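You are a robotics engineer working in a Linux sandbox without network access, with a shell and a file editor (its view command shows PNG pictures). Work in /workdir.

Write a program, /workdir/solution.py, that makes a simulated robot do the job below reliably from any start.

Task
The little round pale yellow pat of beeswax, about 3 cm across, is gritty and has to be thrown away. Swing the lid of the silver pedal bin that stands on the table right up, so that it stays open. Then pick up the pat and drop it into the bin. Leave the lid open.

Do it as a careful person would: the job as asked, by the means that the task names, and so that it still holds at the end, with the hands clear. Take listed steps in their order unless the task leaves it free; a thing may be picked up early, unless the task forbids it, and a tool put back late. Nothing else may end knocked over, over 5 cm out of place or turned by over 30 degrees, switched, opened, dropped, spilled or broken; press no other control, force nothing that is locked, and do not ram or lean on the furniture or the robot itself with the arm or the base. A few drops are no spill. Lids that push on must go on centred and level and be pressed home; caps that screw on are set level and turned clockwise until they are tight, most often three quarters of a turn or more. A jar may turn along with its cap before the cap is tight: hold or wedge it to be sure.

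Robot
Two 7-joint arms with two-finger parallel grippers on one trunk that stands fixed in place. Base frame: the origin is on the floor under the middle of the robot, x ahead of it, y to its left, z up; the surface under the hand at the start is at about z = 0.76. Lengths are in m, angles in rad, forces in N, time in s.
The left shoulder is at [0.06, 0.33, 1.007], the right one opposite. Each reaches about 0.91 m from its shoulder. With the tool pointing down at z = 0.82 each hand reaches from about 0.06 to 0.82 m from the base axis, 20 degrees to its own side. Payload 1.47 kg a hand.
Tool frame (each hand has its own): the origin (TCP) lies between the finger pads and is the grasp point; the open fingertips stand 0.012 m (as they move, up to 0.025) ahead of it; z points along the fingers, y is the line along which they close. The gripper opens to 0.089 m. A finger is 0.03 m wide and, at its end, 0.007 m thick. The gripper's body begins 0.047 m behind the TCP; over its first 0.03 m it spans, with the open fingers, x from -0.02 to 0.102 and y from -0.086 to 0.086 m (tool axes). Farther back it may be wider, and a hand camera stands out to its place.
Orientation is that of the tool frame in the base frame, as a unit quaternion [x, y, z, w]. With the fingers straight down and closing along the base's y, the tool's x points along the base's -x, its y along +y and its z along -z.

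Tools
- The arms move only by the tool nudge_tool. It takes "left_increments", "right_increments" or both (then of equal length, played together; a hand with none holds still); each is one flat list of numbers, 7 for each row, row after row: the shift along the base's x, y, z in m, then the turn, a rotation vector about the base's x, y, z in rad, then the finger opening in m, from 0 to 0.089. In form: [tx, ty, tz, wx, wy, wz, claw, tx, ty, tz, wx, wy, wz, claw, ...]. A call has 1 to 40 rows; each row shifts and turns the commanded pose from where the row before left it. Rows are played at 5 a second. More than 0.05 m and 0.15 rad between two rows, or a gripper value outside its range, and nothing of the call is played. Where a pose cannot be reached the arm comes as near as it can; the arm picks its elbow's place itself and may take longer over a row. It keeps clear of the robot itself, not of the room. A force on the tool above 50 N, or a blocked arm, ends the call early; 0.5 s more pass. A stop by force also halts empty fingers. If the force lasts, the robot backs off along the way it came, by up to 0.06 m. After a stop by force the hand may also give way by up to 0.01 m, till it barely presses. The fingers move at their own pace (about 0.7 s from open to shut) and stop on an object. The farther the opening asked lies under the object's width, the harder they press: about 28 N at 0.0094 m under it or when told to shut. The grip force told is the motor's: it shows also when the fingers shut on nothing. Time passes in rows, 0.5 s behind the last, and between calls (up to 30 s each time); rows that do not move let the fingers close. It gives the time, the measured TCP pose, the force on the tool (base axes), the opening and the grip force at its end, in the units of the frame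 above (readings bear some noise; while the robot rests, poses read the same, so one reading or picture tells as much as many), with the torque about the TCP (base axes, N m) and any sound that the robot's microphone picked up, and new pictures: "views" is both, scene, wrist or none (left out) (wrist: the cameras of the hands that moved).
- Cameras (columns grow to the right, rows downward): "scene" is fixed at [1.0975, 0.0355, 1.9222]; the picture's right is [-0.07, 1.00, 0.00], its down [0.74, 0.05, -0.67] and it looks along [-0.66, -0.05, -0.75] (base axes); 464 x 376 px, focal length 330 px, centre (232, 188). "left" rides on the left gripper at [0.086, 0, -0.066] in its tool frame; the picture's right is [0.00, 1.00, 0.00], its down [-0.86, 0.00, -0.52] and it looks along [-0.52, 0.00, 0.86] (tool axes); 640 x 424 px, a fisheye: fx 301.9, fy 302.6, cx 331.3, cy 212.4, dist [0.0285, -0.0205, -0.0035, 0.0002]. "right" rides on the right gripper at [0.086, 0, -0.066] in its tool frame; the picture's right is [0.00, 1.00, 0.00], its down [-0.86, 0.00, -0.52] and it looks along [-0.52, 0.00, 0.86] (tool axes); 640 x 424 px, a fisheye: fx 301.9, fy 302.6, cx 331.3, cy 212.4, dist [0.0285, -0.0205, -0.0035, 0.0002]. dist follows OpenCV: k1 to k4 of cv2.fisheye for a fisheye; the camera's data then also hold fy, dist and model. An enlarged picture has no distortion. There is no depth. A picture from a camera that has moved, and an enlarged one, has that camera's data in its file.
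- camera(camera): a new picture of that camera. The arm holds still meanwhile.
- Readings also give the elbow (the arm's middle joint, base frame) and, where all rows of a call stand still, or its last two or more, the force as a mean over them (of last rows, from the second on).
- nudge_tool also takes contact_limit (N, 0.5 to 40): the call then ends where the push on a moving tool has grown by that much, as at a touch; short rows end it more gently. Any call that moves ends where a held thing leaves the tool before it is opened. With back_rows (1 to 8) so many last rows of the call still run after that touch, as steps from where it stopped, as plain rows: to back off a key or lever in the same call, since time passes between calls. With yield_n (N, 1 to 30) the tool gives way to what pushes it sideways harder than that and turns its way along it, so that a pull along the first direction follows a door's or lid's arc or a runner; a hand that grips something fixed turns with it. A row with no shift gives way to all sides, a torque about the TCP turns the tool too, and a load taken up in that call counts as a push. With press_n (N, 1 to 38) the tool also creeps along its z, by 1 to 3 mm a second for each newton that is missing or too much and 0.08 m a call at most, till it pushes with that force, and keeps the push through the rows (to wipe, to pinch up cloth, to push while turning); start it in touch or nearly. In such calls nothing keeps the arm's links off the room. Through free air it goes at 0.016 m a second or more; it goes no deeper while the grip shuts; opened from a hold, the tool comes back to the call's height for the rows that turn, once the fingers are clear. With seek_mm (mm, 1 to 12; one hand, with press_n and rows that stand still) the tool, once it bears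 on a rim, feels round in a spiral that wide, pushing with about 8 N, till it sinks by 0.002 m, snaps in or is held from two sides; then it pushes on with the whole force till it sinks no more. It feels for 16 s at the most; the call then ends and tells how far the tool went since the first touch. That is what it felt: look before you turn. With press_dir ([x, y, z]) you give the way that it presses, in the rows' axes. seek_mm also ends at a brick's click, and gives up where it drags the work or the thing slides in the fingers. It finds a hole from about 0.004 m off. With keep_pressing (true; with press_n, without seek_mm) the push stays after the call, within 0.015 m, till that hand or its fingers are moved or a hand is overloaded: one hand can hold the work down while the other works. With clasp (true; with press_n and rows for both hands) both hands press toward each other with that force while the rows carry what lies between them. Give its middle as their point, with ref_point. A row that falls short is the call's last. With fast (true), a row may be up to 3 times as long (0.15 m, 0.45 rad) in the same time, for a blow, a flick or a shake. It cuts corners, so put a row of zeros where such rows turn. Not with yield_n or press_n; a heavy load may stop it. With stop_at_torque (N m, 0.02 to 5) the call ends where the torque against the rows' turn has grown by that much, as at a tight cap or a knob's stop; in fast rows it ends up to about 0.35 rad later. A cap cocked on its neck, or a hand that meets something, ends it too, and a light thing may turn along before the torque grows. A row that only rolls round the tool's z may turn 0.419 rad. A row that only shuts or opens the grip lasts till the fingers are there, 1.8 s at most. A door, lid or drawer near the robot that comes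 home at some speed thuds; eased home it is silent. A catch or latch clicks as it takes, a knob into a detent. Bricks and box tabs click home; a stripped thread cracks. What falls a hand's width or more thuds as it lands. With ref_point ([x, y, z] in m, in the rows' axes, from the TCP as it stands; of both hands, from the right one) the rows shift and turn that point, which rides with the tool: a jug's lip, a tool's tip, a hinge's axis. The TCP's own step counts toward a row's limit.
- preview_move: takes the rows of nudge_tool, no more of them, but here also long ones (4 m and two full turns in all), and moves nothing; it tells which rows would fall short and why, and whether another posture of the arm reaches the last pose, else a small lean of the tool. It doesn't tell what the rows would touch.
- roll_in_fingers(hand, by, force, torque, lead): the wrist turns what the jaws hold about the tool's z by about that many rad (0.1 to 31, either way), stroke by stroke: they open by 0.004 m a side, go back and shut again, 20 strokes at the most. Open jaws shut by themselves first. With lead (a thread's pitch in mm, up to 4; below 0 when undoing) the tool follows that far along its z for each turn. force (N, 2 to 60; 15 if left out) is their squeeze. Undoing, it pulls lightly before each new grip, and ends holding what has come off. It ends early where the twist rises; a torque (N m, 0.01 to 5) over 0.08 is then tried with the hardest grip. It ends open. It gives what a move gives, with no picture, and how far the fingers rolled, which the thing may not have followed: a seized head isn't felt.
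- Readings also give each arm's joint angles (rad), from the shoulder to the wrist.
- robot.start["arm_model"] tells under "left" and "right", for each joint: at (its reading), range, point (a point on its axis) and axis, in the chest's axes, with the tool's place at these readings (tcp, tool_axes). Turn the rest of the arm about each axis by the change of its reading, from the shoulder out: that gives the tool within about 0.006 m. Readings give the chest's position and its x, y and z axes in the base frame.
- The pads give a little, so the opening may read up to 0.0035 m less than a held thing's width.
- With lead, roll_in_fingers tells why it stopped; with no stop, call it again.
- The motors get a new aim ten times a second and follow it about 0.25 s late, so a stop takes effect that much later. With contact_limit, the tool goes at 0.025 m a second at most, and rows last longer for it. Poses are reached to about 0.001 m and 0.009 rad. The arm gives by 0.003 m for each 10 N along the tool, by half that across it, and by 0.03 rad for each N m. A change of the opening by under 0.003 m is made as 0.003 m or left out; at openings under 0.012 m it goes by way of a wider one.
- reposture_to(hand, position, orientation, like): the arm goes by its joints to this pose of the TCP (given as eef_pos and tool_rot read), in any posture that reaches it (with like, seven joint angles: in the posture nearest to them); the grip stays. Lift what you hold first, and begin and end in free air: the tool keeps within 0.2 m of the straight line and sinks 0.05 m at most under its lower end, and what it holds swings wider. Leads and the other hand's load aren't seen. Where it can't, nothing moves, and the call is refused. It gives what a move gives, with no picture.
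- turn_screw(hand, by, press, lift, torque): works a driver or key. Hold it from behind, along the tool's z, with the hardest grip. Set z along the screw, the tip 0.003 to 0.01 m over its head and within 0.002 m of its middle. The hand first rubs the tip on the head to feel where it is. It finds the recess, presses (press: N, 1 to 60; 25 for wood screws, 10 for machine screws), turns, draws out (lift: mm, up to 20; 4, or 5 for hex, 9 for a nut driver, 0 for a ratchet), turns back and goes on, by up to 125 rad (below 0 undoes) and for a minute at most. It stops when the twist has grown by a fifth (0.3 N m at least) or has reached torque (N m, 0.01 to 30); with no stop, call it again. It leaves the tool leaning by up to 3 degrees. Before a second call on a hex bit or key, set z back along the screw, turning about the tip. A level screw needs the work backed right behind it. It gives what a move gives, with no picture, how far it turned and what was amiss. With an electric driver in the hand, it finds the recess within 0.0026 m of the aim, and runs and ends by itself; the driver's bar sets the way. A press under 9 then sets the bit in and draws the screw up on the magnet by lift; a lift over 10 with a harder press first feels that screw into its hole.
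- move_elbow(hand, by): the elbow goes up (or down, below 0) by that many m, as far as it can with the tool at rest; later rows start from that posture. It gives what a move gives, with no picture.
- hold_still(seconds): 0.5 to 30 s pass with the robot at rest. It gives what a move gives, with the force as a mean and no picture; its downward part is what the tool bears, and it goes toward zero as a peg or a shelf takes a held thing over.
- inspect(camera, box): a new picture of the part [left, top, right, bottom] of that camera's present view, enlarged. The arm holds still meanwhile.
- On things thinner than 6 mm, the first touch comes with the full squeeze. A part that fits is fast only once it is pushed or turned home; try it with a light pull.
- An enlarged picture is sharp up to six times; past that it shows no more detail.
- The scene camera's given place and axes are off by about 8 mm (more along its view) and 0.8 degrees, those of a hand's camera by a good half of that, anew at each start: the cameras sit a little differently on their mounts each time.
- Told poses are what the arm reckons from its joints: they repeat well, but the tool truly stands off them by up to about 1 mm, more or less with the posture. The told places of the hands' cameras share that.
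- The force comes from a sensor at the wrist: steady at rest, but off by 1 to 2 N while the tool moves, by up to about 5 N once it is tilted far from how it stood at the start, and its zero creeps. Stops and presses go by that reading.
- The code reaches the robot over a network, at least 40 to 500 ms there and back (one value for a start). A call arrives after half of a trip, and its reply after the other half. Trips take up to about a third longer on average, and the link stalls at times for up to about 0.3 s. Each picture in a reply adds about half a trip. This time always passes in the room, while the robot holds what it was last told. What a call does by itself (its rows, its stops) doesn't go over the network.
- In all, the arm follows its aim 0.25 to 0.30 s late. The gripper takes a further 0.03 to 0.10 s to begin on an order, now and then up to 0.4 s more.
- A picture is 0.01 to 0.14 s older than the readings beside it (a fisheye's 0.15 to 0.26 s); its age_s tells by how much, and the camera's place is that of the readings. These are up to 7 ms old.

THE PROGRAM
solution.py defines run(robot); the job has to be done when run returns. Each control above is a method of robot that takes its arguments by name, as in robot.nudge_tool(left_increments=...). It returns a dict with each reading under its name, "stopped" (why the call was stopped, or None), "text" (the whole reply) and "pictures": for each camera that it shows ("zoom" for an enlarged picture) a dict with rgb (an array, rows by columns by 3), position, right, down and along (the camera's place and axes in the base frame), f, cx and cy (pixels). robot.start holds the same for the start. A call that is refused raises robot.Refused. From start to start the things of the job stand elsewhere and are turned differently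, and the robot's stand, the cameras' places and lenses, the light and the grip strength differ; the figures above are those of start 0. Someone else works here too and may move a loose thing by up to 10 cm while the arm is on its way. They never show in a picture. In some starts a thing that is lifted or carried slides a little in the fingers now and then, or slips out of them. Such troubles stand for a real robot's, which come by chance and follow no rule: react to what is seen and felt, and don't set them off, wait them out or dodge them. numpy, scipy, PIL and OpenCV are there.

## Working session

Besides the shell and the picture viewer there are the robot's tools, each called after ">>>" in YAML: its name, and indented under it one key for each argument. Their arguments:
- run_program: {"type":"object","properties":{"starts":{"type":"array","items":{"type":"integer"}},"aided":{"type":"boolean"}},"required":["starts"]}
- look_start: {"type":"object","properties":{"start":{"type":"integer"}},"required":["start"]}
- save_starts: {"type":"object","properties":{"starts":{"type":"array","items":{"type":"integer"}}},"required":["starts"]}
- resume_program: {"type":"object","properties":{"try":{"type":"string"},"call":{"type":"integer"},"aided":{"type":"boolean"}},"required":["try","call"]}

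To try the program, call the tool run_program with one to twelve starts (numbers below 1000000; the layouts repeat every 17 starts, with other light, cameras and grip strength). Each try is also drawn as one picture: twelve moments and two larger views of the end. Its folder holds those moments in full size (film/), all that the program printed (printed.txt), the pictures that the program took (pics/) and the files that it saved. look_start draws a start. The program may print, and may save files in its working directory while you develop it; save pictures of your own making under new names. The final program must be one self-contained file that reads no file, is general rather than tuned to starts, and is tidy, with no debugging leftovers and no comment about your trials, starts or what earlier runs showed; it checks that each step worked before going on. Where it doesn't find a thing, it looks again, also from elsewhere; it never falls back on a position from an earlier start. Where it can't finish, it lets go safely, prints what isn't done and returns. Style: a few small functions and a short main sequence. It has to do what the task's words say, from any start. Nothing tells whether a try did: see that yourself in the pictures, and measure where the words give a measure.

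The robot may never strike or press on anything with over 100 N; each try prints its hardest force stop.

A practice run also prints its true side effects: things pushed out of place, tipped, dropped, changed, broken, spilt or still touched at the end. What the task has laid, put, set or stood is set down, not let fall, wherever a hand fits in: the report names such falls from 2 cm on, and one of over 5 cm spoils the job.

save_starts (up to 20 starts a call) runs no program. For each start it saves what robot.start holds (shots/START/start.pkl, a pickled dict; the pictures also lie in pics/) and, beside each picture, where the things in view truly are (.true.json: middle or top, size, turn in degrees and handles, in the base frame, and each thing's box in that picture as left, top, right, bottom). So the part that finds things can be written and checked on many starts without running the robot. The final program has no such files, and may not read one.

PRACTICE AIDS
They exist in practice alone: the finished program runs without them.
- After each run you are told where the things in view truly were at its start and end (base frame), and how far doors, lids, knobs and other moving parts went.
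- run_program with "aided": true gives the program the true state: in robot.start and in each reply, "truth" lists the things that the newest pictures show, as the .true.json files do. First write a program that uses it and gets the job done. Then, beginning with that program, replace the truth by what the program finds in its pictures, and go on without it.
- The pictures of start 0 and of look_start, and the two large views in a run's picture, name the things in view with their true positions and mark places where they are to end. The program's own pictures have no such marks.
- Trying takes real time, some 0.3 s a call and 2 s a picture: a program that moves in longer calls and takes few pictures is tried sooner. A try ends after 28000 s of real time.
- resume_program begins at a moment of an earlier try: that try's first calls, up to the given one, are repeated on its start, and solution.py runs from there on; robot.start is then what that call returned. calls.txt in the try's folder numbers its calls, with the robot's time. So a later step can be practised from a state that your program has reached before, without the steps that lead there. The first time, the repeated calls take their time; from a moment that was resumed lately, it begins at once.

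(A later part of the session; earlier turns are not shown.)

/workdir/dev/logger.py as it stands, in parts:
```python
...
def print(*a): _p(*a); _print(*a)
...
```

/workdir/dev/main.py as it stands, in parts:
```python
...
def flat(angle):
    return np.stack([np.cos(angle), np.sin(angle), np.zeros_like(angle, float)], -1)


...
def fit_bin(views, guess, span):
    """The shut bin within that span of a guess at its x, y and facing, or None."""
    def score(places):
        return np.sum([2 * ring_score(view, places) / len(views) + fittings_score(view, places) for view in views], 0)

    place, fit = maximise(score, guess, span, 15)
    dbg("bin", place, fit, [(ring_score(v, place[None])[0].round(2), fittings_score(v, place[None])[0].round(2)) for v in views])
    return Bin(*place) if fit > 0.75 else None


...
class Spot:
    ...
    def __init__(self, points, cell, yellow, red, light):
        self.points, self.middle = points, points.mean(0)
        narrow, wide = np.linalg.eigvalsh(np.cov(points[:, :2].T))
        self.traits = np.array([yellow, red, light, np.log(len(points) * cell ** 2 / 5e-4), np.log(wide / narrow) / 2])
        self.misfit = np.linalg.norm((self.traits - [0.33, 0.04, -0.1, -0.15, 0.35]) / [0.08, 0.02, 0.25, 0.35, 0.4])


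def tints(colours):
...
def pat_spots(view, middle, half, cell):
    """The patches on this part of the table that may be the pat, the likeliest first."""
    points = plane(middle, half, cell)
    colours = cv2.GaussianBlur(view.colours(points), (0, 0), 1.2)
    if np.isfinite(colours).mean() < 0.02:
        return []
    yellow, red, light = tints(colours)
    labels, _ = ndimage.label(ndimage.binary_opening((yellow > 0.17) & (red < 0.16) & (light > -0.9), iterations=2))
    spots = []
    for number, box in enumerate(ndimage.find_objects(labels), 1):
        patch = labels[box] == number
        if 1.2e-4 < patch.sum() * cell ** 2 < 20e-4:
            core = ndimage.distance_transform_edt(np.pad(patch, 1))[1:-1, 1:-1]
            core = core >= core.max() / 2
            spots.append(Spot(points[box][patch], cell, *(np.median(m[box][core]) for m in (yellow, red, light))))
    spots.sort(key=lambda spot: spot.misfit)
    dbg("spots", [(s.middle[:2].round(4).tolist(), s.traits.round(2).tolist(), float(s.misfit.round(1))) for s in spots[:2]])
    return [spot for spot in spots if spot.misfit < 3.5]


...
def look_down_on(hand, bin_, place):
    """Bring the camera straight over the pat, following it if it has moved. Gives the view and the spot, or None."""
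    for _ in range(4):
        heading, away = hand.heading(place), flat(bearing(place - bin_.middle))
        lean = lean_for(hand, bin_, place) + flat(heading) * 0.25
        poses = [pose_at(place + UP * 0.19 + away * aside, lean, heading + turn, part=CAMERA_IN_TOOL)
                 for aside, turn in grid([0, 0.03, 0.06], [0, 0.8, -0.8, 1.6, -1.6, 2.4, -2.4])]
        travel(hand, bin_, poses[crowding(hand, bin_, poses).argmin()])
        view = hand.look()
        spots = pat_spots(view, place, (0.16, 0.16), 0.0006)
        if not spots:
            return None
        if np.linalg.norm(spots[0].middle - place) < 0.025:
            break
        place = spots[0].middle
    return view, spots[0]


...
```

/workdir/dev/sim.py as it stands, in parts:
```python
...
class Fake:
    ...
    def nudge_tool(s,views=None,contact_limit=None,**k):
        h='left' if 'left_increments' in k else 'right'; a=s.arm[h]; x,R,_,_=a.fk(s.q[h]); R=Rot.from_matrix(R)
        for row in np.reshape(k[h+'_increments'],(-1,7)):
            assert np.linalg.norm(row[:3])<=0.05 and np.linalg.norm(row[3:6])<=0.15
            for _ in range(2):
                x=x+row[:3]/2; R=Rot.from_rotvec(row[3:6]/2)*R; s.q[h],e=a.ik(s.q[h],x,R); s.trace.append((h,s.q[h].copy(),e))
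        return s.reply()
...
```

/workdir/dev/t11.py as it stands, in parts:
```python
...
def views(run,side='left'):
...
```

```bash
cd /workdir && export MALLOC_MMAP_THRESHOLD_=1000000000 MALLOC_TRIM_THRESHOLD_=1000000000 OMP_NUM_THREADS=1 && python - <<'E'
import re
s=open('dev/main.py').read()
s=s.replace('''        self.traits = np.array([yellow, red, light, np.log(len(points) * cell ** 2 / 5e-4), np.log(wide / narrow) / 2])
        self.misfit = np.linalg.norm((self.traits - [0.33, 0.04, -0.1, -0.15, 0.35]) / [0.08, 0.02, 0.25, 0.35, 0.4])
''','''        self.traits = np.array([yellow, red, light, np.log(len(points) * cell ** 2 / 5e-4), np.log(wide / narrow) / 2])
        lying, on_edge, spread = [0.33, 0.04, 0, -0.15, 0.3], [0.31, 0.035, -0.05, -0.75, 0.95], [0.07, 0.02, 0.25, 0.35, 0.35]
        self.misfit = np.linalg.norm((self.traits - [lying, on_edge]) / spread, axis=1).min()
''')
s=s.replace('''    return [spot for spot in spots if spot.misfit < 3.5]''','''    return [spot for spot in spots if spot.misfit < 3.3]''')
s=s.replace('''        place = spots[0].middle
    return view, spots[0]''','''        place = spots[0].middle
    return (view, spots[0]) if spots[0].misfit < 2.5 else None''')
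open('dev/main.py','w').write(s)
E
cat > dev/t36.py <<'E'
from t11 import *
import glob
rng=np.random.default_rng(0)
for run in sorted(glob.glob('runs/01[01]*/log.pkl')):
    run=run.split('/')[1]
    for side in('left','right'):
        for n,v,r,T in views(run,side):
            if n>8: continue
            b=np.array([*T['bin'][0][:2],np.radians(T['bin'][1]-90)])
            S=[]; m.dbg=lambda k,p,f,*a:S.append((p,f))
            m.fit_bin([v],b,[0.018,0.018,0.12])
            for d in (0.025,0.03,0.04,0.05,0.07,0.1):
                m.fit_bin([v],b+m.flat(rng.uniform(0,6.3))*d,[0.018,0.018,0.12])
            print(run,side,' '.join(f'{f:.2f}({np.hypot(*(p-b)[:2])*1000:.0f})' for p,f in S))
E
python dev/t36.py
```

```text
010_start1 right 1.19(3) 1.19(3) 0.46(11) 0.10(25) 0.08(54) 0.13(48) 0.02(109)
010_start11 right 1.18(3) 1.19(3) 0.44(16) 0.50(15) 0.03(40) 0.10(66) -0.02(120)
010_start12 right 1.01(1) 1.01(2) 0.59(6) 0.32(19) -0.02(48) 0.05(50) 0.18(117)
010_start2 right 1.34(4) 1.34(4) 0.87(3) 0.44(20) -0.02(61) 0.12(57) 0.06(114)
011_start10 right 1.14(4) 1.14(4) 1.14(4) 0.30(17) 0.00(48) 0.03(71) -0.01(95)
011_start14 right 1.00(6) 0.51(4) 0.79(4) 0.49(11) 0.12(61) -0.10(59) -0.04(111)
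011_start15 right 1.36(6) 0.12(15) 1.36(6) 0.06(28) 0.05(57) 0.09(84) 0.04(122)
011_start16 right 0.91(7) 0.61(6) 0.15(13) 0.15(13) 0.02(49) 0.12(81) 0.03(115)
011_start4 right 1.32(3) 1.32(3) 1.04(2) 0.43(15) 0.29(26) -0.04(58) 0.06(107)
011_start5 left 0.85(6) 0.26(12) 0.21(7) 0.21(20) 0.02(42) 0.14(56) -0.06(95)
011_start6 right 1.23(3) 1.21(3) 1.13(5) 0.43(15) 0.06(62) 0.08(66) -0.02(91)
011_start7 left 0.99(5) 0.99(5) 0.99(5) 0.12(16) 0.35(23) 0.04(69) -0.14(99)
011_start8 left 0.86(5) 0.73(8) 0.83(4) 0.23(27) 0.06(52) 0.04(84) 0.01(101)
011_start9 right 1.34(3) 1.34(3) 0.76(4) 0.05(30) 0.08(36) -0.04(61) 0.06(99)
```

```bash
cd /workdir && sed -i 's/return Bin(\*place) if fit > 0.75 else None/return Bin(*place) if fit > 0.62 else None/' dev/main.py && cat dev/main.py dev/logger.py > solution.py && python -c "import solution" && rm -f log.txt
```

```text
(no output)
```

>>> run_program:
  starts: [6,15,16,2,12,0,8,13]
  aided: true

```text
start 6: the program ran to its end; ended at 100 s after 42 calls; force stops 0; side effects: none; picture: runs/013_start6/film.png
truly, at the start (base frame, m): bin lid middle [0.538, -0.154, 1.123], turned to -0.0 degrees (shut 0.0, open 94.0); pat of beeswax middle [0.769, 0.173, 0.769], turned -125.0 degrees; bin middle [0.539, -0.154, 0.932], turned -108.0 degrees
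truly, at the end (base frame, m): bin lid middle [0.68, -0.199, 1.234], turned to 94.0 degrees (shut 0.0, open 94.0); pat of beeswax middle [0.575, -0.183, 0.788], turned -31.0 degrees; bin middle [0.539, -0.154, 0.932], turned -108.0 degrees
truly, parts that move: bin lid turns from 0 (shut) to 94 (open) degrees: -0 at the start, -0 to 94 on the way, 94 at the end; bin pedal turns from 0 (shut) to 6 (open) degrees: -0 at the start, -0 to -0 on the way, -0 at the end
Done: the lid is up and the pat is in the bin.

start 15: the program ran to its end; ended at 106 s after 42 calls; force stops 0; side effects: none; picture: runs/013_start15/film.png
truly, at the start (base frame, m): bin lid middle [0.55, -0.062, 1.123], turned to -0.0 degrees (shut 0.0, open 94.0); pat of beeswax middle [0.769, 0.273, 0.769], turned -125.0 degrees; bin middle [0.551, -0.062, 0.932], turned -92.0 degrees
truly, at the end (base frame, m): bin lid middle [0.699, -0.066, 1.234], turned to 94.0 degrees (shut 0.0, open 94.0); pat of beeswax middle [0.53, -0.033, 0.788], turned 32.0 degrees; bin middle [0.551, -0.062, 0.932], turned -92.0 degrees
truly, parts that move: bin lid turns from 0 (shut) to 94 (open) degrees: -0 at the start, -0 to 94 on the way, 94 at the end; bin pedal turns from 0 (shut) to 6 (open) degrees: -0 at the start, -0 to -0 on the way, -0 at the end
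Done: the lid is up and the pat is in the bin.

start 16: the program ran to its end; ended at 102 s after 42 calls; force stops 0; side effects: none; picture: runs/013_start16/film.png
truly, at the start (base frame, m): bin lid middle [0.521, -0.075, 1.123], turned to -0.0 degrees (shut 0.0, open 94.0); pat of beeswax middle [0.769, 0.173, 0.769], turned -125.0 degrees; bin middle [0.522, -0.075, 0.932], turned -110.0 degrees
truly, at the end (base frame, m): bin lid middle [0.661, -0.127, 1.234], turned to 94.0 degrees (shut 0.0, open 94.0); pat of beeswax middle [0.515, -0.071, 0.788], turned 2.0 degrees; bin middle [0.522, -0.076, 0.932], turned -110.0 degrees
truly, parts that move: bin lid turns from 0 (shut) to 94 (open) degrees: -0 at the start, -0 to 94 on the way, 94 at the end; bin pedal turns from 0 (shut) to 6 (open) degrees: -0 at the start, -0 to -0 on the way, -0 at the end
Done: the lid is up and the pat is in the bin.

start 2: the program ran to its end; ended at 106 s after 42 calls; force stops 0; side effects: none; picture: runs/013_start2/film.png
truly, at the start (base frame, m): bin lid middle [0.469, 0.002, 1.123], turned to -0.0 degrees (shut 0.0, open 94.0); pat of beeswax middle [0.669, 0.273, 0.769], turned -125.0 degrees; bin middle [0.469, 0.003, 0.932], turned -11.0 degrees
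truly, at the end (base frame, m): bin lid middle [0.497, 0.148, 1.234], turned to 94.0 degrees (shut 0.0, open 94.0); pat of beeswax middle [0.555, -0.008, 0.788], turned 79.0 degrees; bin middle [0.469, 0.003, 0.932], turned -11.0 degrees
truly, parts that move: bin lid turns from 0 (shut) to 94 (open) degrees: -0 at the start, -0 to 94 on the way, 94 at the end; bin pedal turns from 0 (shut) to 6 (open) degrees: -0 at the start, -0 to -0 on the way, -0 at the end; head of the work lamp turns from -30 (shut) to 20 (open) degrees: 0 at the start, 0 to 0 on the way, 0 at the end; left eye shield of the buffer turns from 0 (shut) to 95 (open) degrees: -0 at the start, -0 to -0 on the way, -0 at the end
Done: the lid is up and the pat is in the bin.

start 12: the program ran to its end; ended at 102 s after 42 calls; force stops 0; side effects: none; picture: runs/013_start12/film.png
truly, at the start (base frame, m): bin lid middle [0.471, -0.133, 1.123], turned to -0.0 degrees (shut 0.0, open 94.0); pat of beeswax middle [0.719, 0.223, 0.769], turned -125.0 degrees; bin middle [0.472, -0.132, 0.932], turned -49.0 degrees; bin pedal middle [0.358, -0.23, 0.799], turned to -0.0 degrees (shut 0.0, open 6.0)
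truly, at the end (base frame, m): bin lid middle [0.584, -0.035, 1.234], turned to 94.0 degrees (shut 0.0, open 94.0); pat of beeswax middle [0.571, -0.165, 0.788], turned -109.0 degrees; bin middle [0.472, -0.132, 0.932], turned -49.0 degrees
truly, parts that move: bin lid turns from 0 (shut) to 94 (open) degrees: -0 at the start, -0 to 94 on the way, 94 at the end; bin pedal turns from 0 (shut) to 6 (open) degrees: -0 at the start, -0 to -0 on the way, -0 at the end
Done: the lid is up and the pat is in the bin.

start 0: the program ran to its end; ended at 107 s after 42 calls; force stops 0; side effects: none; picture: runs/013_start0/film.png
truly, at the start (base frame, m): bin lid middle [0.508, -0.119, 1.123], turned to -0.0 degrees (shut 0.0, open 94.0); pat of beeswax middle [0.719, 0.173, 0.769], turned -125.0 degrees; bin middle [0.508, -0.12, 0.932], turned -154.0 degrees
truly, at the end (base frame, m): bin lid middle [0.572, -0.253, 1.234], turned to 94.0 degrees (shut 0.0, open 94.0); pat of beeswax middle [0.554, -0.162, 0.788], turned -17.0 degrees; bin middle [0.508, -0.12, 0.932], turned -154.0 degrees
truly, parts that move: bin lid turns from 0 (shut) to 94 (open) degrees: -0 at the start, -0 to 94 on the way, 94 at the end; bin pedal turns from 0 (shut) to 6 (open) degrees: -0 at the start, -0 to -0 on the way, -0 at the end
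Done: the lid is up and the pat is in the bin.

start 8: the program ran to its end; ended at 100 s after 42 calls; force stops 0; side effects: none; picture: runs/013_start8/film.png
truly, at the start (base frame, m): bin lid middle [0.492, -0.108, 1.123], turned to -0.0 degrees (shut 0.0, open 94.0); pat of beeswax middle [0.719, 0.223, 0.769], turned -125.0 degrees; bin middle [0.493, -0.109, 0.932], turned -133.0 degrees
truly, at the end (base frame, m): bin lid middle [0.601, -0.21, 1.234], turned to 94.0 degrees (shut 0.0, open 94.0); pat of beeswax middle [0.516, -0.165, 0.788], turned -42.0 degrees; bin middle [0.493, -0.109, 0.932], turned -133.0 degrees
truly, parts that move: bin lid turns from 0 (shut) to 94 (open) degrees: -0 at the start, -0 to 94 on the way, 94 at the end; bin pedal turns from 0 (shut) to 6 (open) degrees: -0 at the start, -0 to -0 on the way, -0 at the end
Done: the lid is up and the pat is in the bin.

start 13: the program ran to its end; ended at 111 s after 42 calls; force stops 0; side effects: none; picture: runs/013_start13/film.png
truly, at the start (base frame, m): bin lid middle [0.503, -0.124, 1.123], turned to -0.0 degrees (shut 0.0, open 94.0); pat of beeswax middle [0.719, 0.223, 0.769], turned -125.0 degrees; bin middle [0.504, -0.125, 0.932], turned -121.0 degrees
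truly, at the end (base frame, m): bin lid middle [0.631, -0.201, 1.234], turned to 94.0 degrees (shut 0.0, open 94.0); pat of beeswax middle [0.576, -0.158, 0.788], turned 156.0 degrees; bin middle [0.504, -0.125, 0.932], turned -121.0 degrees
truly, parts that move: bin lid turns from 0 (shut) to 94 (open) degrees: -0 at the start, -0 to 94 on the way, 94 at the end; bin pedal turns from 0 (shut) to 6 (open) degrees: -0 at the start, -0 to -0 on the way, -0 at the end
Done: the lid is up and the pat is in the bin.
```

```bash
cd /workdir && for s in 8 12 2; do echo == $s; sed -n '/grasp/,$p' runs/013_start$s/log.txt | cut -c1-210; done
```

```text
== 8
   # grasp [0.7277, 0.2301, 0.793, 0.0, -0.0, -2.2638] 0.0299
   # way [[0.68, 0.23, 0.87], [0.7, 0.23, 0.87], [0.73, 0.23, 0.87]] 0.169
25 68.4 l 21 [0.7277, 0.2297, 0.8727] [0.0, -0.1, 0.0] 0.0295 [-0.24, 0.96, 0.74, 1.06, -0.61, 1.33, -1.85] 
26 70.8 l 3 [0.7276, 0.23, 0.828] [-0.1, -0.3, 0.3] 0.0295 [-0.27, 1.01, 0.75, 1.13, -0.66, 1.23, -1.82] 
   # spots [([0.7174, 0.2217], [0.34, 0.04, 0.07, -0.05, 0.37], 0.5)]
29 73.4 l 3 [0.7252, 0.2322, 0.8047] [-0.1, -0.2, 0.4] 0.0295 [-0.28, 1.03, 0.74, 1.17, -0.67, 1.18, -1.82] 
30 76.0 l 12 [0.7258, 0.2319, 0.7889] [0.0, -0.1, 1.0] 0.0295 [-0.27, 1.05, 0.73, 1.17, -0.68, 1.16, -1.81] ["stopped in row 11 (left hand): the force on the tool changed by as much as was asked; the commanded 
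   # height -0.0041
31 77.3 l 2 [0.7258, 0.2319, 0.7892] [0.0, -0.1, 1.4] 0.0205 [-0.27, 1.05, 0.73, 1.17, -0.68, 1.16, -1.81] 
32 79.3 l 7 [0.7279, 0.2298, 0.8732] [0.0, -0.3, 0.1] 0.0205 [-0.25, 0.96, 0.75, 1.08, -0.61, 1.31, -1.84] 
   TRUE pat of beeswax ([0.721, 0.221, 0.853], -125.0, 0)
   TRUE pat of beeswax ([0.721, 0.222, 0.852], -125.0, 0)
   # holds 0.0205 0.5385
   # way [[0.67, 0.21, 0.88], [0.61, 0.2, 0.88], [0.55, 0.18, 0.89]] 0.124
   # way [[0.55, 0.18, 0.98], [0.55, 0.18, 1.07], [0.54, 0.19, 1.16]] 0.126
   # way [[0.52, 0.1, 1.16], [0.49, 0.01, 1.17], [0.47, -0.08, 1.17]] 0.037
   # way [[0.47, -0.09, 1.18], [0.47, -0.09, 1.18], [0.47, -0.09, 1.18]] 0.042
35 87.3 l 32 [0.5309, 0.1404, 1.163] [-0.5, 0.1, 0.6] 0.02 [-1.96, 0.66, 2.38, 2.46, 0.15, 0.14, -0.65] 
   TRUE pat of beeswax ([0.548, 0.123, 1.166], -32.0, 62)
36 91.1 l 16 [0.4709, -0.09, 1.1808] [-0.5, -0.2, 0.5] 0.02 [-1.91, 0.06, 2.72, 1.74, -0.04, 0.86, 0.02] 
   TRUE pat of beeswax ([0.487, -0.107, 1.171], -39.0, 29)
   # mouth [0.4995, -0.1188, 2.4045] 0.80224735
39 93.3 l 3 [0.4723, -0.0894, 1.1462] [-0.4, 0.1, 0.3] 0.02 [-1.88, 0.07, 2.7, 1.84, -0.04, 0.76, 0.04] 
   TRUE pat of beeswax ([0.488, -0.106, 1.136], -38.0, 29)
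40 95.1 l 2 [0.4722, -0.0894, 1.1462] [-0.4, 0.0, 0.5] 0.0887 [-1.88, 0.07, 2.7, 1.84, -0.04, 0.76, 0.03] ['heard: thud']
   TRUE pat of beeswax ([0.516, -0.165, 0.788], -42.0, 0)
41 96.0 l 1 [0.4715, -0.0901, 1.1795] [-0.2, -0.1, 0.4] 0.0887 [-1.86, 0.05, 2.67, 1.73, -0.05, 0.87, 0.04] 
   # way [[0.4, 0.1, 1.2], [0.33, 0.28, 1.23], [0.26, 0.47, 1.25]] 0.046
42 100.3 l 18 [0.26, 0.4708, 1.2507] [0.0, -0.6, 0.1] 0.0887 [-2.42, 0.81, 2.64, 1.66, -0.44, 2.18, 0.7] 
Done: the lid is up and the pat is in the bin.
== 12
   # grasp [0.7232, 0.2305, 0.793, 0.0, -0.0, -2.0633] 0.0308
   # way [[0.68, 0.23, 0.87], [0.7, 0.23, 0.87], [0.72, 0.23, 0.87]] 0.131
25 66.7 l 18 [0.7229, 0.2301, 0.8723] [0.0, 0.2, 0.0] 0.0304 [-0.25, 0.92, 0.71, 1.13, -0.57, 1.28, -1.66] 
26 69.1 l 3 [0.7233, 0.2307, 0.8273] [0.0, 0.0, 0.2] 0.0304 [-0.26, 0.98, 0.72, 1.16, -0.62, 1.21, -1.63] 
   # spots [([0.719, 0.2239], [0.37, 0.05, -0.15, -0.03, 0.34], 1.1)]
29 71.7 l 3 [0.7221, 0.2304, 0.8056] [0.0, 0.0, 0.0] 0.0304 [-0.26, 1.0, 0.7, 1.19, -0.64, 1.17, -1.62] 
30 74.5 l 13 [0.7227, 0.2302, 0.7898] [0.1, -0.1, 0.5] 0.0304 [-0.27, 1.02, 0.69, 1.2, -0.64, 1.13, -1.62] ["stopped in row 11 (left hand): the force on the tool changed by as much as was asked; the commanded p
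   # height -0.0032
31 75.7 l 2 [0.7227, 0.2303, 0.79] [-0.2, 0.0, 0.6] 0.0204 [-0.27, 1.02, 0.69, 1.2, -0.64, 1.13, -1.62] 
   TRUE pat of beeswax ([0.719, 0.223, 0.769], -122.0, 0)
32 77.7 l 7 [0.7225, 0.2297, 0.8729] [-0.1, 0.0, -0.1] 0.0204 [-0.25, 0.92, 0.72, 1.12, -0.58, 1.3, -1.65] 
   TRUE pat of beeswax ([0.719, 0.222, 0.852], -122.0, 1)
   TRUE pat of beeswax ([0.719, 0.223, 0.852], -122.0, 1)
   # holds 0.0204 0.5692
   # way [[0.66, 0.21, 0.88], [0.59, 0.18, 0.88], [0.53, 0.16, 0.89]] 0.121
   # way [[0.52, 0.16, 0.98], [0.52, 0.16, 1.07], [0.52, 0.16, 1.16]] 0.068
   # way [[0.46, 0.08, 1.16], [0.42, -0.02, 1.17], [0.44, -0.13, 1.17]] 0.029
   # way [[0.44, -0.13, 1.18], [0.44, -0.14, 1.18], [0.45, -0.14, 1.18]] 0.042
35 86.5 l 32 [0.4923, 0.13, 1.1619] [-0.1, -0.1, 0.1] 0.0204 [-2.22, 0.67, 2.67, 2.59, 0.13, 0.05, -0.44] 
   TRUE pat of beeswax ([0.51, 0.115, 1.161], -49.0, 65)
36 90.9 l 19 [0.445, -0.1365, 1.1813] [-0.3, 0.2, 0.0] 0.0204 [-1.9, -0.02, 2.82, 1.65, -0.15, 0.9, 0.29] 
   TRUE pat of beeswax ([0.46, -0.149, 1.168], -44.0, 34)
   TRUE pat of beeswax ([0.46, -0.149, 1.169], -44.0, 34)
   # mouth [0.4757, -0.1388, -2.4293] 0.6780748
39 93.2 l 3 [0.446, -0.1373, 1.1453] [-0.2, 0.1, -0.1] 0.0204 [-1.88, -0.01, 2.79, 1.76, -0.17, 0.79, 0.31] 
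   TRUE pat of beeswax ([0.461, -0.149, 1.132], -44.0, 34)
40 94.9 l 2 [0.4461, -0.1372, 1.145] [-0.1, 0.2, 0.1] 0.0888 [-1.87, -0.01, 2.79, 1.76, -0.18, 0.79, 0.32] ['heard: thud']
   TRUE pat of beeswax ([0.571, -0.165, 0.788], -109.0, 180)
41 96.0 l 2 [0.4475, -0.1368, 1.1801] [0.2, -0.2, -0.3] 0.0888 [-1.85, -0.02, 2.76, 1.65, -0.15, 0.89, 0.28] 
   # way [[0.37, 0.07, 1.2], [0.31, 0.27, 1.23], [0.26, 0.47, 1.25]] 0.037
42 102.2 l 20 [0.261, 0.4694, 1.2503] [0.0, 0.0, -0.4] 0.0888 [-2.25, 0.87, 2.63, 1.64, -0.5, 2.24, 0.81] 
Done: the lid is up and the pat is in the bin.
== 2
   # grasp [0.6739, 0.2849, 0.793, 0.0, -0.0, -1.9887] 0.0314
   # way [[0.63, 0.28, 0.87], [0.65, 0.28, 0.87], [0.67, 0.28, 0.87]] 0.052
25 68.0 l 18 [0.6735, 0.2852, 0.8743] [-0.2, 0.1, 0.4] 0.0316 [-0.44, 0.7, 0.7, 1.5, -0.48, 1.13, -1.65] 
26 70.5 l 4 [0.6733, 0.2847, 0.8274] [0.0, -0.3, 0.4] 0.0316 [-0.43, 0.75, 0.66, 1.54, -0.51, 1.03, -1.62] 
   # spots [([0.67, 0.2743], [0.33, 0.03, -0.05, -0.04, 0.35], 0.5)]
29 73.2 l 3 [0.675, 0.2846, 0.8045] [-0.3, 0.5, 0.4] 0.0316 [-0.41, 0.79, 0.64, 1.54, -0.53, 0.99, -1.6] 
30 75.8 l 12 [0.6749, 0.2838, 0.7894] [-1.1, 0.6, 1.0] 0.0316 [-0.41, 0.81, 0.63, 1.55, -0.55, 0.96, -1.6] ["stopped in row 10 (left hand): the force on the tool changed by as much as was asked; the commanded p
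   # height -0.0036
31 77.2 l 2 [0.675, 0.2843, 0.7897] [-0.9, 1.2, 2.5] 0.0216 [-0.41, 0.81, 0.63, 1.55, -0.55, 0.96, -1.6] 
   TRUE pat of beeswax ([0.67, 0.273, 0.769], -124.0, 0)
32 79.3 l 7 [0.6733, 0.2847, 0.8729] [0.0, 0.4, 0.2] 0.0204 [-0.44, 0.69, 0.68, 1.5, -0.46, 1.12, -1.65] 
   TRUE pat of beeswax ([0.668, 0.272, 0.852], -117.0, 0)
   TRUE pat of beeswax ([0.668, 0.272, 0.851], -117.0, 0)
   # holds 0.0204 0.4692
   # way [[0.62, 0.29, 0.88], [0.57, 0.29, 0.88], [0.52, 0.29, 0.89]] 0.05
   # way [[0.52, 0.29, 0.98], [0.52, 0.3, 1.07], [0.51, 0.29, 1.16]] 0.027
   # way [[0.38, 0.31, 1.16], [0.32, 0.12, 1.17], [0.45, -0.01, 1.17]] 0.026
   # way [[0.45, -0.01, 1.18], [0.45, -0.01, 1.18], [0.45, -0.01, 1.18]] 0.042
35 89.0 l 32 [0.5164, 0.2999, 1.072] [-0.6, 0.4, 0.0] 0.0204 [-0.07, -0.57, 0.2, 2.74, 0.3, -0.0, -0.16] 
   TRUE pat of beeswax ([0.541, 0.298, 1.071], -6.0, 55)
36 96.0 l 32 [0.4559, -0.0148, 1.1825] [-0.3, 0.3, 0.8] 0.02 [-0.72, -0.68, 1.13, 1.78, 0.39, 1.11, 0.4] 
   TRUE pat of beeswax ([0.48, -0.016, 1.173], 5.0, 34)
   TRUE pat of beeswax ([0.48, -0.016, 1.173], 5.0, 35)
   # mouth [0.4695, 0.002, -1.7624] 0.65206623
39 98.3 l 3 [0.4541, -0.0145, 1.1454] [0.0, 0.1, 0.5] 0.02 [-0.69, -0.73, 1.14, 1.9, 0.44, 1.03, 0.39] 
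   TRUE pat of beeswax ([0.478, -0.016, 1.136], 5.0, 34)
40 99.9 l 2 [0.4543, -0.014, 1.1457] [-0.1, 0.2, 0.6] 0.0888 [-0.69, -0.73, 1.14, 1.9, 0.44, 1.03, 0.39] ['heard: thud']
   TRUE pat of beeswax ([0.555, -0.008, 0.788], 79.0, 180)
41 100.8 l 1 [0.4545, -0.0145, 1.1804] [0.1, 0.4, 0.5] 0.0888 [-0.72, -0.69, 1.13, 1.78, 0.4, 1.12, 0.39] 
   # way [[0.28, 0.12, 1.2], [0.26, 0.3, 1.23], [0.26, 0.47, 1.25]] 0.028
42 106.0 l 19 [0.2602, 0.47, 1.251] [-0.1, -0.5, 0.2] 0.0888 [-0.42, -0.56, -0.1, 1.69, -0.06, 2.01, 0.07] 
Done: the lid is up and the pat is in the bin.
```

View /workdir/runs/013_start2/film.png

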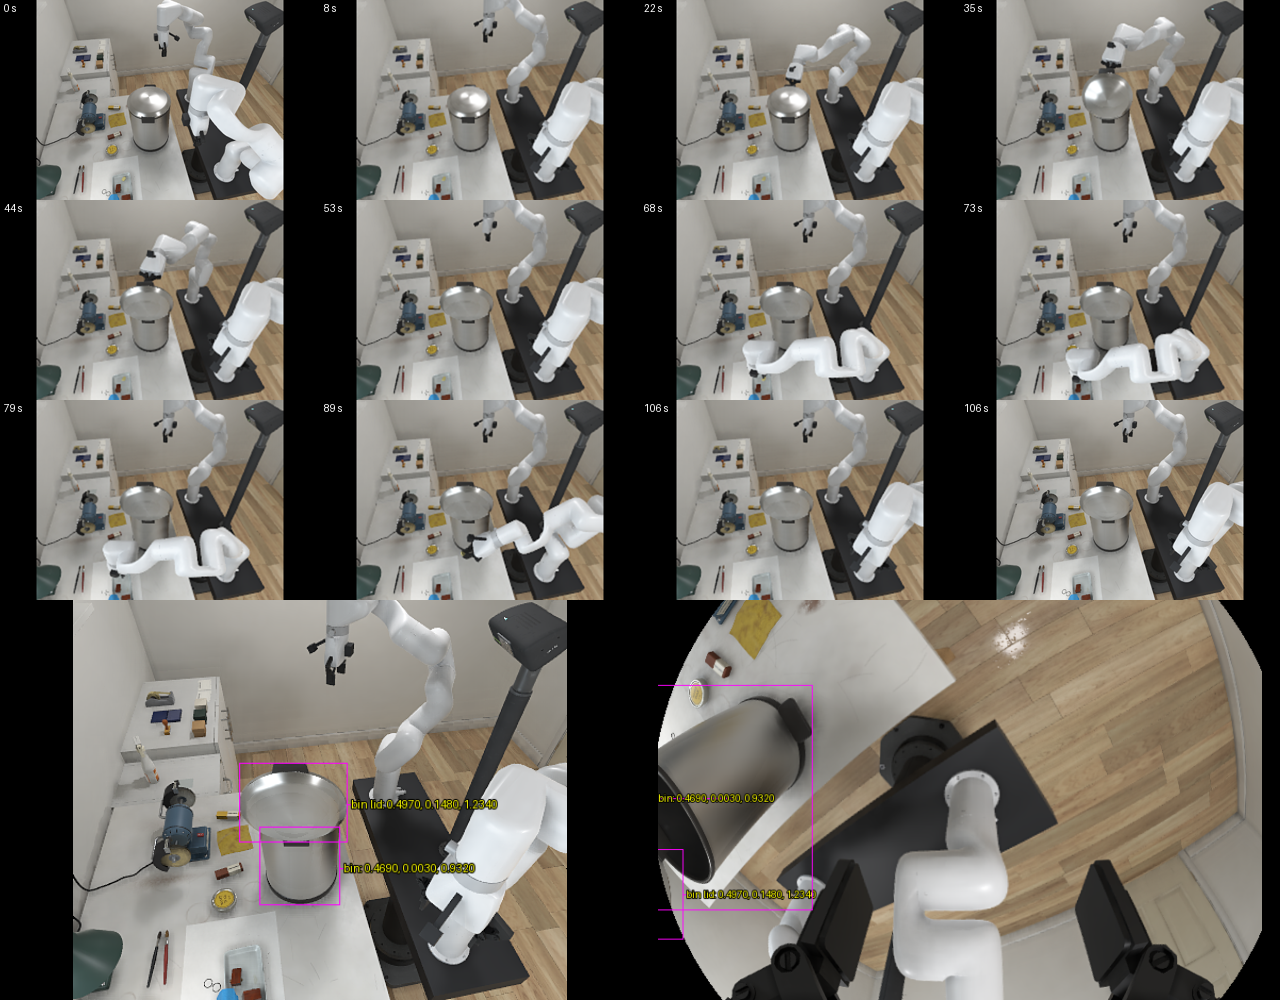

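>>> run_program:
  starts: [100,101,102,103,104,105,106,107,108,109,110,111]
  aided: true

```text
start 100: the program ran to its end; ended at 100 s after 42 calls; force stops 0; side effects: none; picture: runs/014_start100/film.png
truly, at the start (base frame, m): bin lid middle [0.55, -0.062, 1.123], turned to -0.0 degrees (shut 0.0, open 94.0); pat of beeswax middle [0.769, 0.273, 0.769], turned -125.0 degrees; bin middle [0.551, -0.062, 0.932], turned -92.0 degrees
truly, at the end (base frame, m): bin lid middle [0.699, -0.066, 1.234], turned to 94.0 degrees (shut 0.0, open 94.0); pat of beeswax middle [0.449, -0.076, 0.797], turned 5.0 degrees; bin middle [0.551, -0.063, 0.932], turned -91.0 degrees
truly, parts that move: bin lid turns from 0 (shut) to 94 (open) degrees: -0 at the start, -0 to 94 on the way, 94 at the end; bin pedal turns from 0 (shut) to 6 (open) degrees: -0 at the start, -0 to -0 on the way, -0 at the end
Done: the lid is up and the pat is in the bin.

start 101: the program ran to its end; ended at 98 s after 42 calls; force stops 0; side effects: none; picture: runs/014_start101/film.png
truly, at the start (base frame, m): bin lid middle [0.521, -0.075, 1.123], turned to -0.0 degrees (shut 0.0, open 94.0); pat of beeswax middle [0.769, 0.173, 0.769], turned -125.0 degrees; bin middle [0.522, -0.075, 0.932], turned -110.0 degrees
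truly, at the end (base frame, m): bin lid middle [0.661, -0.127, 1.234], turned to 94.0 degrees (shut 0.0, open 94.0); pat of beeswax middle [0.57, -0.14, 0.788], turned 43.0 degrees; bin middle [0.522, -0.075, 0.932], turned -110.0 degrees
truly, parts that move: bin lid turns from 0 (shut) to 94 (open) degrees: -0 at the start, -0 to 94 on the way, 94 at the end; bin pedal turns from 0 (shut) to 6 (open) degrees: -0 at the start, -0 to -0 on the way, -0 at the end
Done: the lid is up and the pat is in the bin.

start 102: the program ran to its end; ended at 107 s after 42 calls; force stops 0; side effects: none; picture: runs/014_start102/film.png
truly, at the start (base frame, m): bin lid middle [0.508, -0.119, 1.123], turned to -0.0 degrees (shut 0.0, open 94.0); pat of beeswax middle [0.719, 0.173, 0.769], turned -125.0 degrees; bin middle [0.508, -0.12, 0.932], turned -154.0 degrees
truly, at the end (base frame, m): bin lid middle [0.572, -0.253, 1.234], turned to 94.0 degrees (shut 0.0, open 94.0); pat of beeswax middle [0.507, -0.089, 0.788], turned 10.0 degrees; bin middle [0.508, -0.12, 0.932], turned -154.0 degrees
truly, parts that move: bin lid turns from 0 (shut) to 94 (open) degrees: -0 at the start, -0 to 94 on the way, 94 at the end; bin pedal turns from 0 (shut) to 6 (open) degrees: -0 at the start, -0 to -0 on the way, -0 at the end
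Done: the lid is up and the pat is in the bin.

start 103: the program ran to its end; ended at 101 s after 42 calls; force stops 0; side effects: none; picture: runs/014_start103/film.png
truly, at the start (base frame, m): bin lid middle [0.501, -0.1, 1.123], turned to -0.0 degrees (shut 0.0, open 94.0); pat of beeswax middle [0.769, 0.173, 0.769], turned -125.0 degrees; bin middle [0.502, -0.1, 0.932], turned -74.0 degrees
truly, at the end (base frame, m): bin lid middle [0.644, -0.06, 1.234], turned to 94.0 degrees (shut 0.0, open 94.0); pat of beeswax middle [0.48, -0.019, 0.794], turned -73.0 degrees; bin middle [0.502, -0.1, 0.932], turned -74.0 degrees
truly, parts that move: bin lid turns from 0 (shut) to 94 (open) degrees: -0 at the start, -0 to 94 on the way, 94 at the end; bin pedal turns from 0 (shut) to 6 (open) degrees: -0 at the start, -0 to -0 on the way, -0 at the end
Done: the lid is up and the pat is in the bin.

start 104: the program ran to its end; ended at 111 s after 42 calls; force stops 0; side effects: none; picture: runs/014_start104/film.png
truly, at the start (base frame, m): bin lid middle [0.469, 0.002, 1.123], turned to -0.0 degrees (shut 0.0, open 94.0); pat of beeswax middle [0.669, 0.273, 0.769], turned -125.0 degrees; bin middle [0.469, 0.003, 0.932], turned -11.0 degrees
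truly, at the end (base frame, m): bin lid middle [0.496, 0.148, 1.234], turned to 94.0 degrees (shut 0.0, open 94.0); pat of beeswax middle [0.506, -0.003, 0.788], turned 61.0 degrees; bin middle [0.469, 0.003, 0.932], turned -11.0 degrees
truly, parts that move: bin lid turns from 0 (shut) to 94 (open) degrees: -0 at the start, -0 to 94 on the way, 94 at the end; bin pedal turns from 0 (shut) to 6 (open) degrees: -0 at the start, -0 to -0 on the way, -0 at the end; left eye shield of the buffer turns from 0 (shut) to 95 (open) degrees: -0 at the start, -0 to -0 on the way, -0 at the end
Done: the lid is up and the pat is in the bin.

start 105: the program ran to its end; ended at 112 s after 42 calls; force stops 0; side effects: none; picture: runs/014_start105/film.png
truly, at the start (base frame, m): bin lid middle [0.503, -0.109, 1.123], turned to -0.0 degrees (shut 0.0, open 94.0); pat of beeswax middle [0.719, 0.123, 0.769], turned -125.0 degrees; bin middle [0.504, -0.11, 0.932], turned -151.0 degrees
truly, at the end (base frame, m): bin lid middle [0.575, -0.24, 1.234], turned to 94.0 degrees (shut 0.0, open 94.0); pat of beeswax middle [0.506, -0.104, 0.788], turned -48.0 degrees; bin middle [0.504, -0.11, 0.932], turned -151.0 degrees
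truly, parts that move: bin lid turns from 0 (shut) to 94 (open) degrees: -0 at the start, -0 to 94 on the way, 94 at the end; bin pedal turns from 0 (shut) to 6 (open) degrees: -0 at the start, -0 to -0 on the way, -0 at the end
Done: the lid is up and the pat is in the bin.

start 106: the program ran to its end; ended at 100 s after 42 calls; force stops 0; side effects: none; picture: runs/014_start106/film.png
truly, at the start (base frame, m): bin lid middle [0.535, -0.164, 1.123], turned to -0.0 degrees (shut 0.0, open 94.0); pat of beeswax middle [0.719, 0.123, 0.769], turned -125.0 degrees; bin middle [0.536, -0.164, 0.932], turned -82.0 degrees
truly, at the end (base frame, m): bin lid middle [0.683, -0.144, 1.234], turned to 94.0 degrees (shut 0.0, open 94.0); pat of beeswax middle [0.54, -0.184, 0.788], turned -75.0 degrees; bin middle [0.536, -0.164, 0.932], turned -82.0 degrees
truly, parts that move: bin lid turns from 0 (shut) to 94 (open) degrees: -0 at the start, -0 to 94 on the way, 94 at the end; bin pedal turns from 0 (shut) to 6 (open) degrees: -0 at the start, -0 to -0 on the way, -0 at the end; head of the work lamp turns from -30 (shut) to 20 (open) degrees: 0 at the start, 0 to 0 on the way, 0 at the end; left eye shield of the buffer turns from 0 (shut) to 95 (open) degrees: -0 at the start, -0 to -0 on the way, -0 at the end
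Done: the lid is up and the pat is in the bin.

start 107: the program ran to its end; ended at 101 s after 42 calls; force stops 0; side effects: none; picture: runs/014_start107/film.png
truly, at the start (base frame, m): bin lid middle [0.496, -0.09, 1.123], turned to -0.0 degrees (shut 0.0, open 94.0); pat of beeswax middle [0.719, 0.323, 0.769], turned -125.0 degrees; bin middle [0.496, -0.091, 0.932], turned -167.0 degrees
truly, at the end (base frame, m): bin lid middle [0.529, -0.235, 1.234], turned to 94.0 degrees (shut 0.0, open 94.0); pat of beeswax middle [0.423, -0.034, 0.794], turned -36.0 degrees; bin middle [0.496, -0.091, 0.932], turned -167.0 degrees
truly, parts that move: bin lid turns from 0 (shut) to 94 (open) degrees: -0 at the start, -0 to 94 on the way, 94 at the end; bin pedal turns from 0 (shut) to 6 (open) degrees: -0 at the start, -0 to -0 on the way, -0 at the end; left eye shield of the buffer turns from 0 (shut) to 95 (open) degrees: -0 at the start, -0 to -0 on the way, -0 at the end
Done: the lid is up and the pat is in the bin.

start 108: the program ran to its end; ended at 114 s after 42 calls; force stops 0; side effects: none; picture: runs/014_start108/film.png
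truly, at the start (base frame, m): bin lid middle [0.538, -0.154, 1.123], turned to -0.0 degrees (shut 0.0, open 94.0); pat of beeswax middle [0.769, 0.173, 0.769], turned -125.0 degrees; bin middle [0.539, -0.154, 0.932], turned -108.0 degrees
truly, at the end (base frame, m): bin lid middle [0.68, -0.199, 1.234], turned to 94.0 degrees (shut 0.0, open 94.0); pat of beeswax middle [0.519, -0.179, 0.794], turned -108.0 degrees; bin middle [0.539, -0.154, 0.932], turned -107.0 degrees
truly, parts that move: bin lid turns from 0 (shut) to 94 (open) degrees: -0 at the start, -0 to 94 on the way, 94 at the end; bin pedal turns from 0 (shut) to 6 (open) degrees: -0 at the start, -0 to -0 on the way, -0 at the end
Done: the lid is up and the pat is in the bin.

start 109: the program ran to its end; ended at 111 s after 42 calls; force stops 0; side effects: none; picture: runs/014_start109/film.png
truly, at the start (base frame, m): bin lid middle [0.474, -0.129, 1.123], turned to -0.0 degrees (shut 0.0, open 94.0); pat of beeswax middle [0.719, 0.323, 0.769], turned -125.0 degrees; bin middle [0.474, -0.13, 0.932], turned -155.0 degrees
truly, at the end (base frame, m): bin lid middle [0.536, -0.264, 1.234], turned to 94.0 degrees (shut 0.0, open 94.0); pat of beeswax middle [0.562, -0.123, 0.788], turned -132.0 degrees; bin middle [0.474, -0.13, 0.932], turned -155.0 degrees
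truly, parts that move: bin lid turns from 0 (shut) to 94 (open) degrees: -0 at the start, -0 to 94 on the way, 94 at the end; bin pedal turns from 0 (shut) to 6 (open) degrees: -0 at the start, -0 to -0 on the way, -0 at the end; left eye shield of the buffer turns from 0 (shut) to 95 (open) degrees: -0 at the start, -0 to -0 on the way, -0 at the end
Done: the lid is up and the pat is in the bin.

start 110: the program ran to its end; ended at 107 s after 42 calls; force stops 0; side effects: none; picture: runs/014_start110/film.png
truly, at the start (base frame, m): bin lid middle [0.492, -0.108, 1.123], turned to -0.0 degrees (shut 0.0, open 94.0); pat of beeswax middle [0.719, 0.223, 0.769], turned -125.0 degrees; bin middle [0.493, -0.109, 0.932], turned -133.0 degrees
truly, at the end (base frame, m): bin lid middle [0.601, -0.21, 1.234], turned to 94.0 degrees (shut 0.0, open 94.0); pat of beeswax middle [0.437, -0.193, 0.794], turned -121.0 degrees; bin middle [0.493, -0.109, 0.932], turned -133.0 degrees
truly, parts that move: bin lid turns from 0 (shut) to 94 (open) degrees: -0 at the start, -0 to 94 on the way, 94 at the end; bin pedal turns from 0 (shut) to 6 (open) degrees: -0 at the start, -0 to -0 on the way, -0 at the end
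Done: the lid is up and the pat is in the bin.

start 111: the program ran to its end; ended at 109 s after 42 calls; force stops 0; side effects: none; picture: runs/014_start111/film.png
truly, at the start (base frame, m): bin lid middle [0.517, -0.055, 1.123], turned to -0.0 degrees (shut 0.0, open 94.0); pat of beeswax middle [0.719, 0.223, 0.769], turned -125.0 degrees; bin middle [0.517, -0.054, 0.932], turned -12.0 degrees
truly, at the end (base frame, m): bin lid middle [0.548, 0.091, 1.234], turned to 94.0 degrees (shut 0.0, open 94.0); pat of beeswax middle [0.545, -0.051, 0.794], turned -22.0 degrees; bin middle [0.516, -0.053, 0.932], turned -12.0 degrees
truly, parts that move: bin lid turns from 0 (shut) to 94 (open) degrees: -0 at the start, -0 to 94 on the way, 94 at the end; bin pedal turns from 0 (shut) to 6 (open) degrees: -0 at the start, -0 to -0 on the way, -0 at the end
Done: the lid is up and the pat is in the bin.
```

```bash
cd /workdir && cat > dev/inject.py <<'E'


# ---- practice-only: let go of the pat at random moments of the carry
import os as _os
class _Dropper:
    def __init__(s, r):
        s.r, s.start, s.Refused = r, r.start, r.Refused
        s.rng = np.random.default_rng(int.from_bytes(_os.urandom(4), "little")); s.left = 2; s.w = {"left": 1, "right": 1}; s.count = None
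    def __getattr__(s, name):
        def call(**k):
            if name == "nudge_tool":
                h = "left" if "left_increments" in k else "right"; key = h + "_increments"
                rows = np.reshape(k[key], (-1, 7))
                if s.left and 0.007 < s.w[h] < 0.026 and rows[0, 6] == 0 and np.any(rows[:, :6]) and "contact_limit" not in k:
                    if s.count is None: s.count = int(s.rng.integers(2, 56))
                    if s.count < len(rows):
                        part = rows[:s.count + 3].copy(); part[s.count:, 6] = 0.04
                        rep = s.r.nudge_tool(**{key: part.ravel().tolist()}, views="none"); heard = rep.get("heard")
                        rep = s.r.nudge_tool(**{key: [0.0] * 14}, views="none")
                        rep["stopped"] = "INJECTED drop"; rep["heard"] = heard or rep.get("heard"); s.left -= 1; s.count = None; s.w[h] = 0
                        return rep
                    s.count -= len(rows)
            rep = getattr(s.r, name)(**k)
            for h in s.w: s.w[h] = rep.get(h + "_width", s.w[h])
            return rep
        return call
_run2 = run
def run(robot):
    _run2(_Dropper(robot))
E
cat dev/main.py dev/logger.py dev/inject.py > solution.py && python -c "import solution" && rm -f log.txt
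```

```text
(no output)
```

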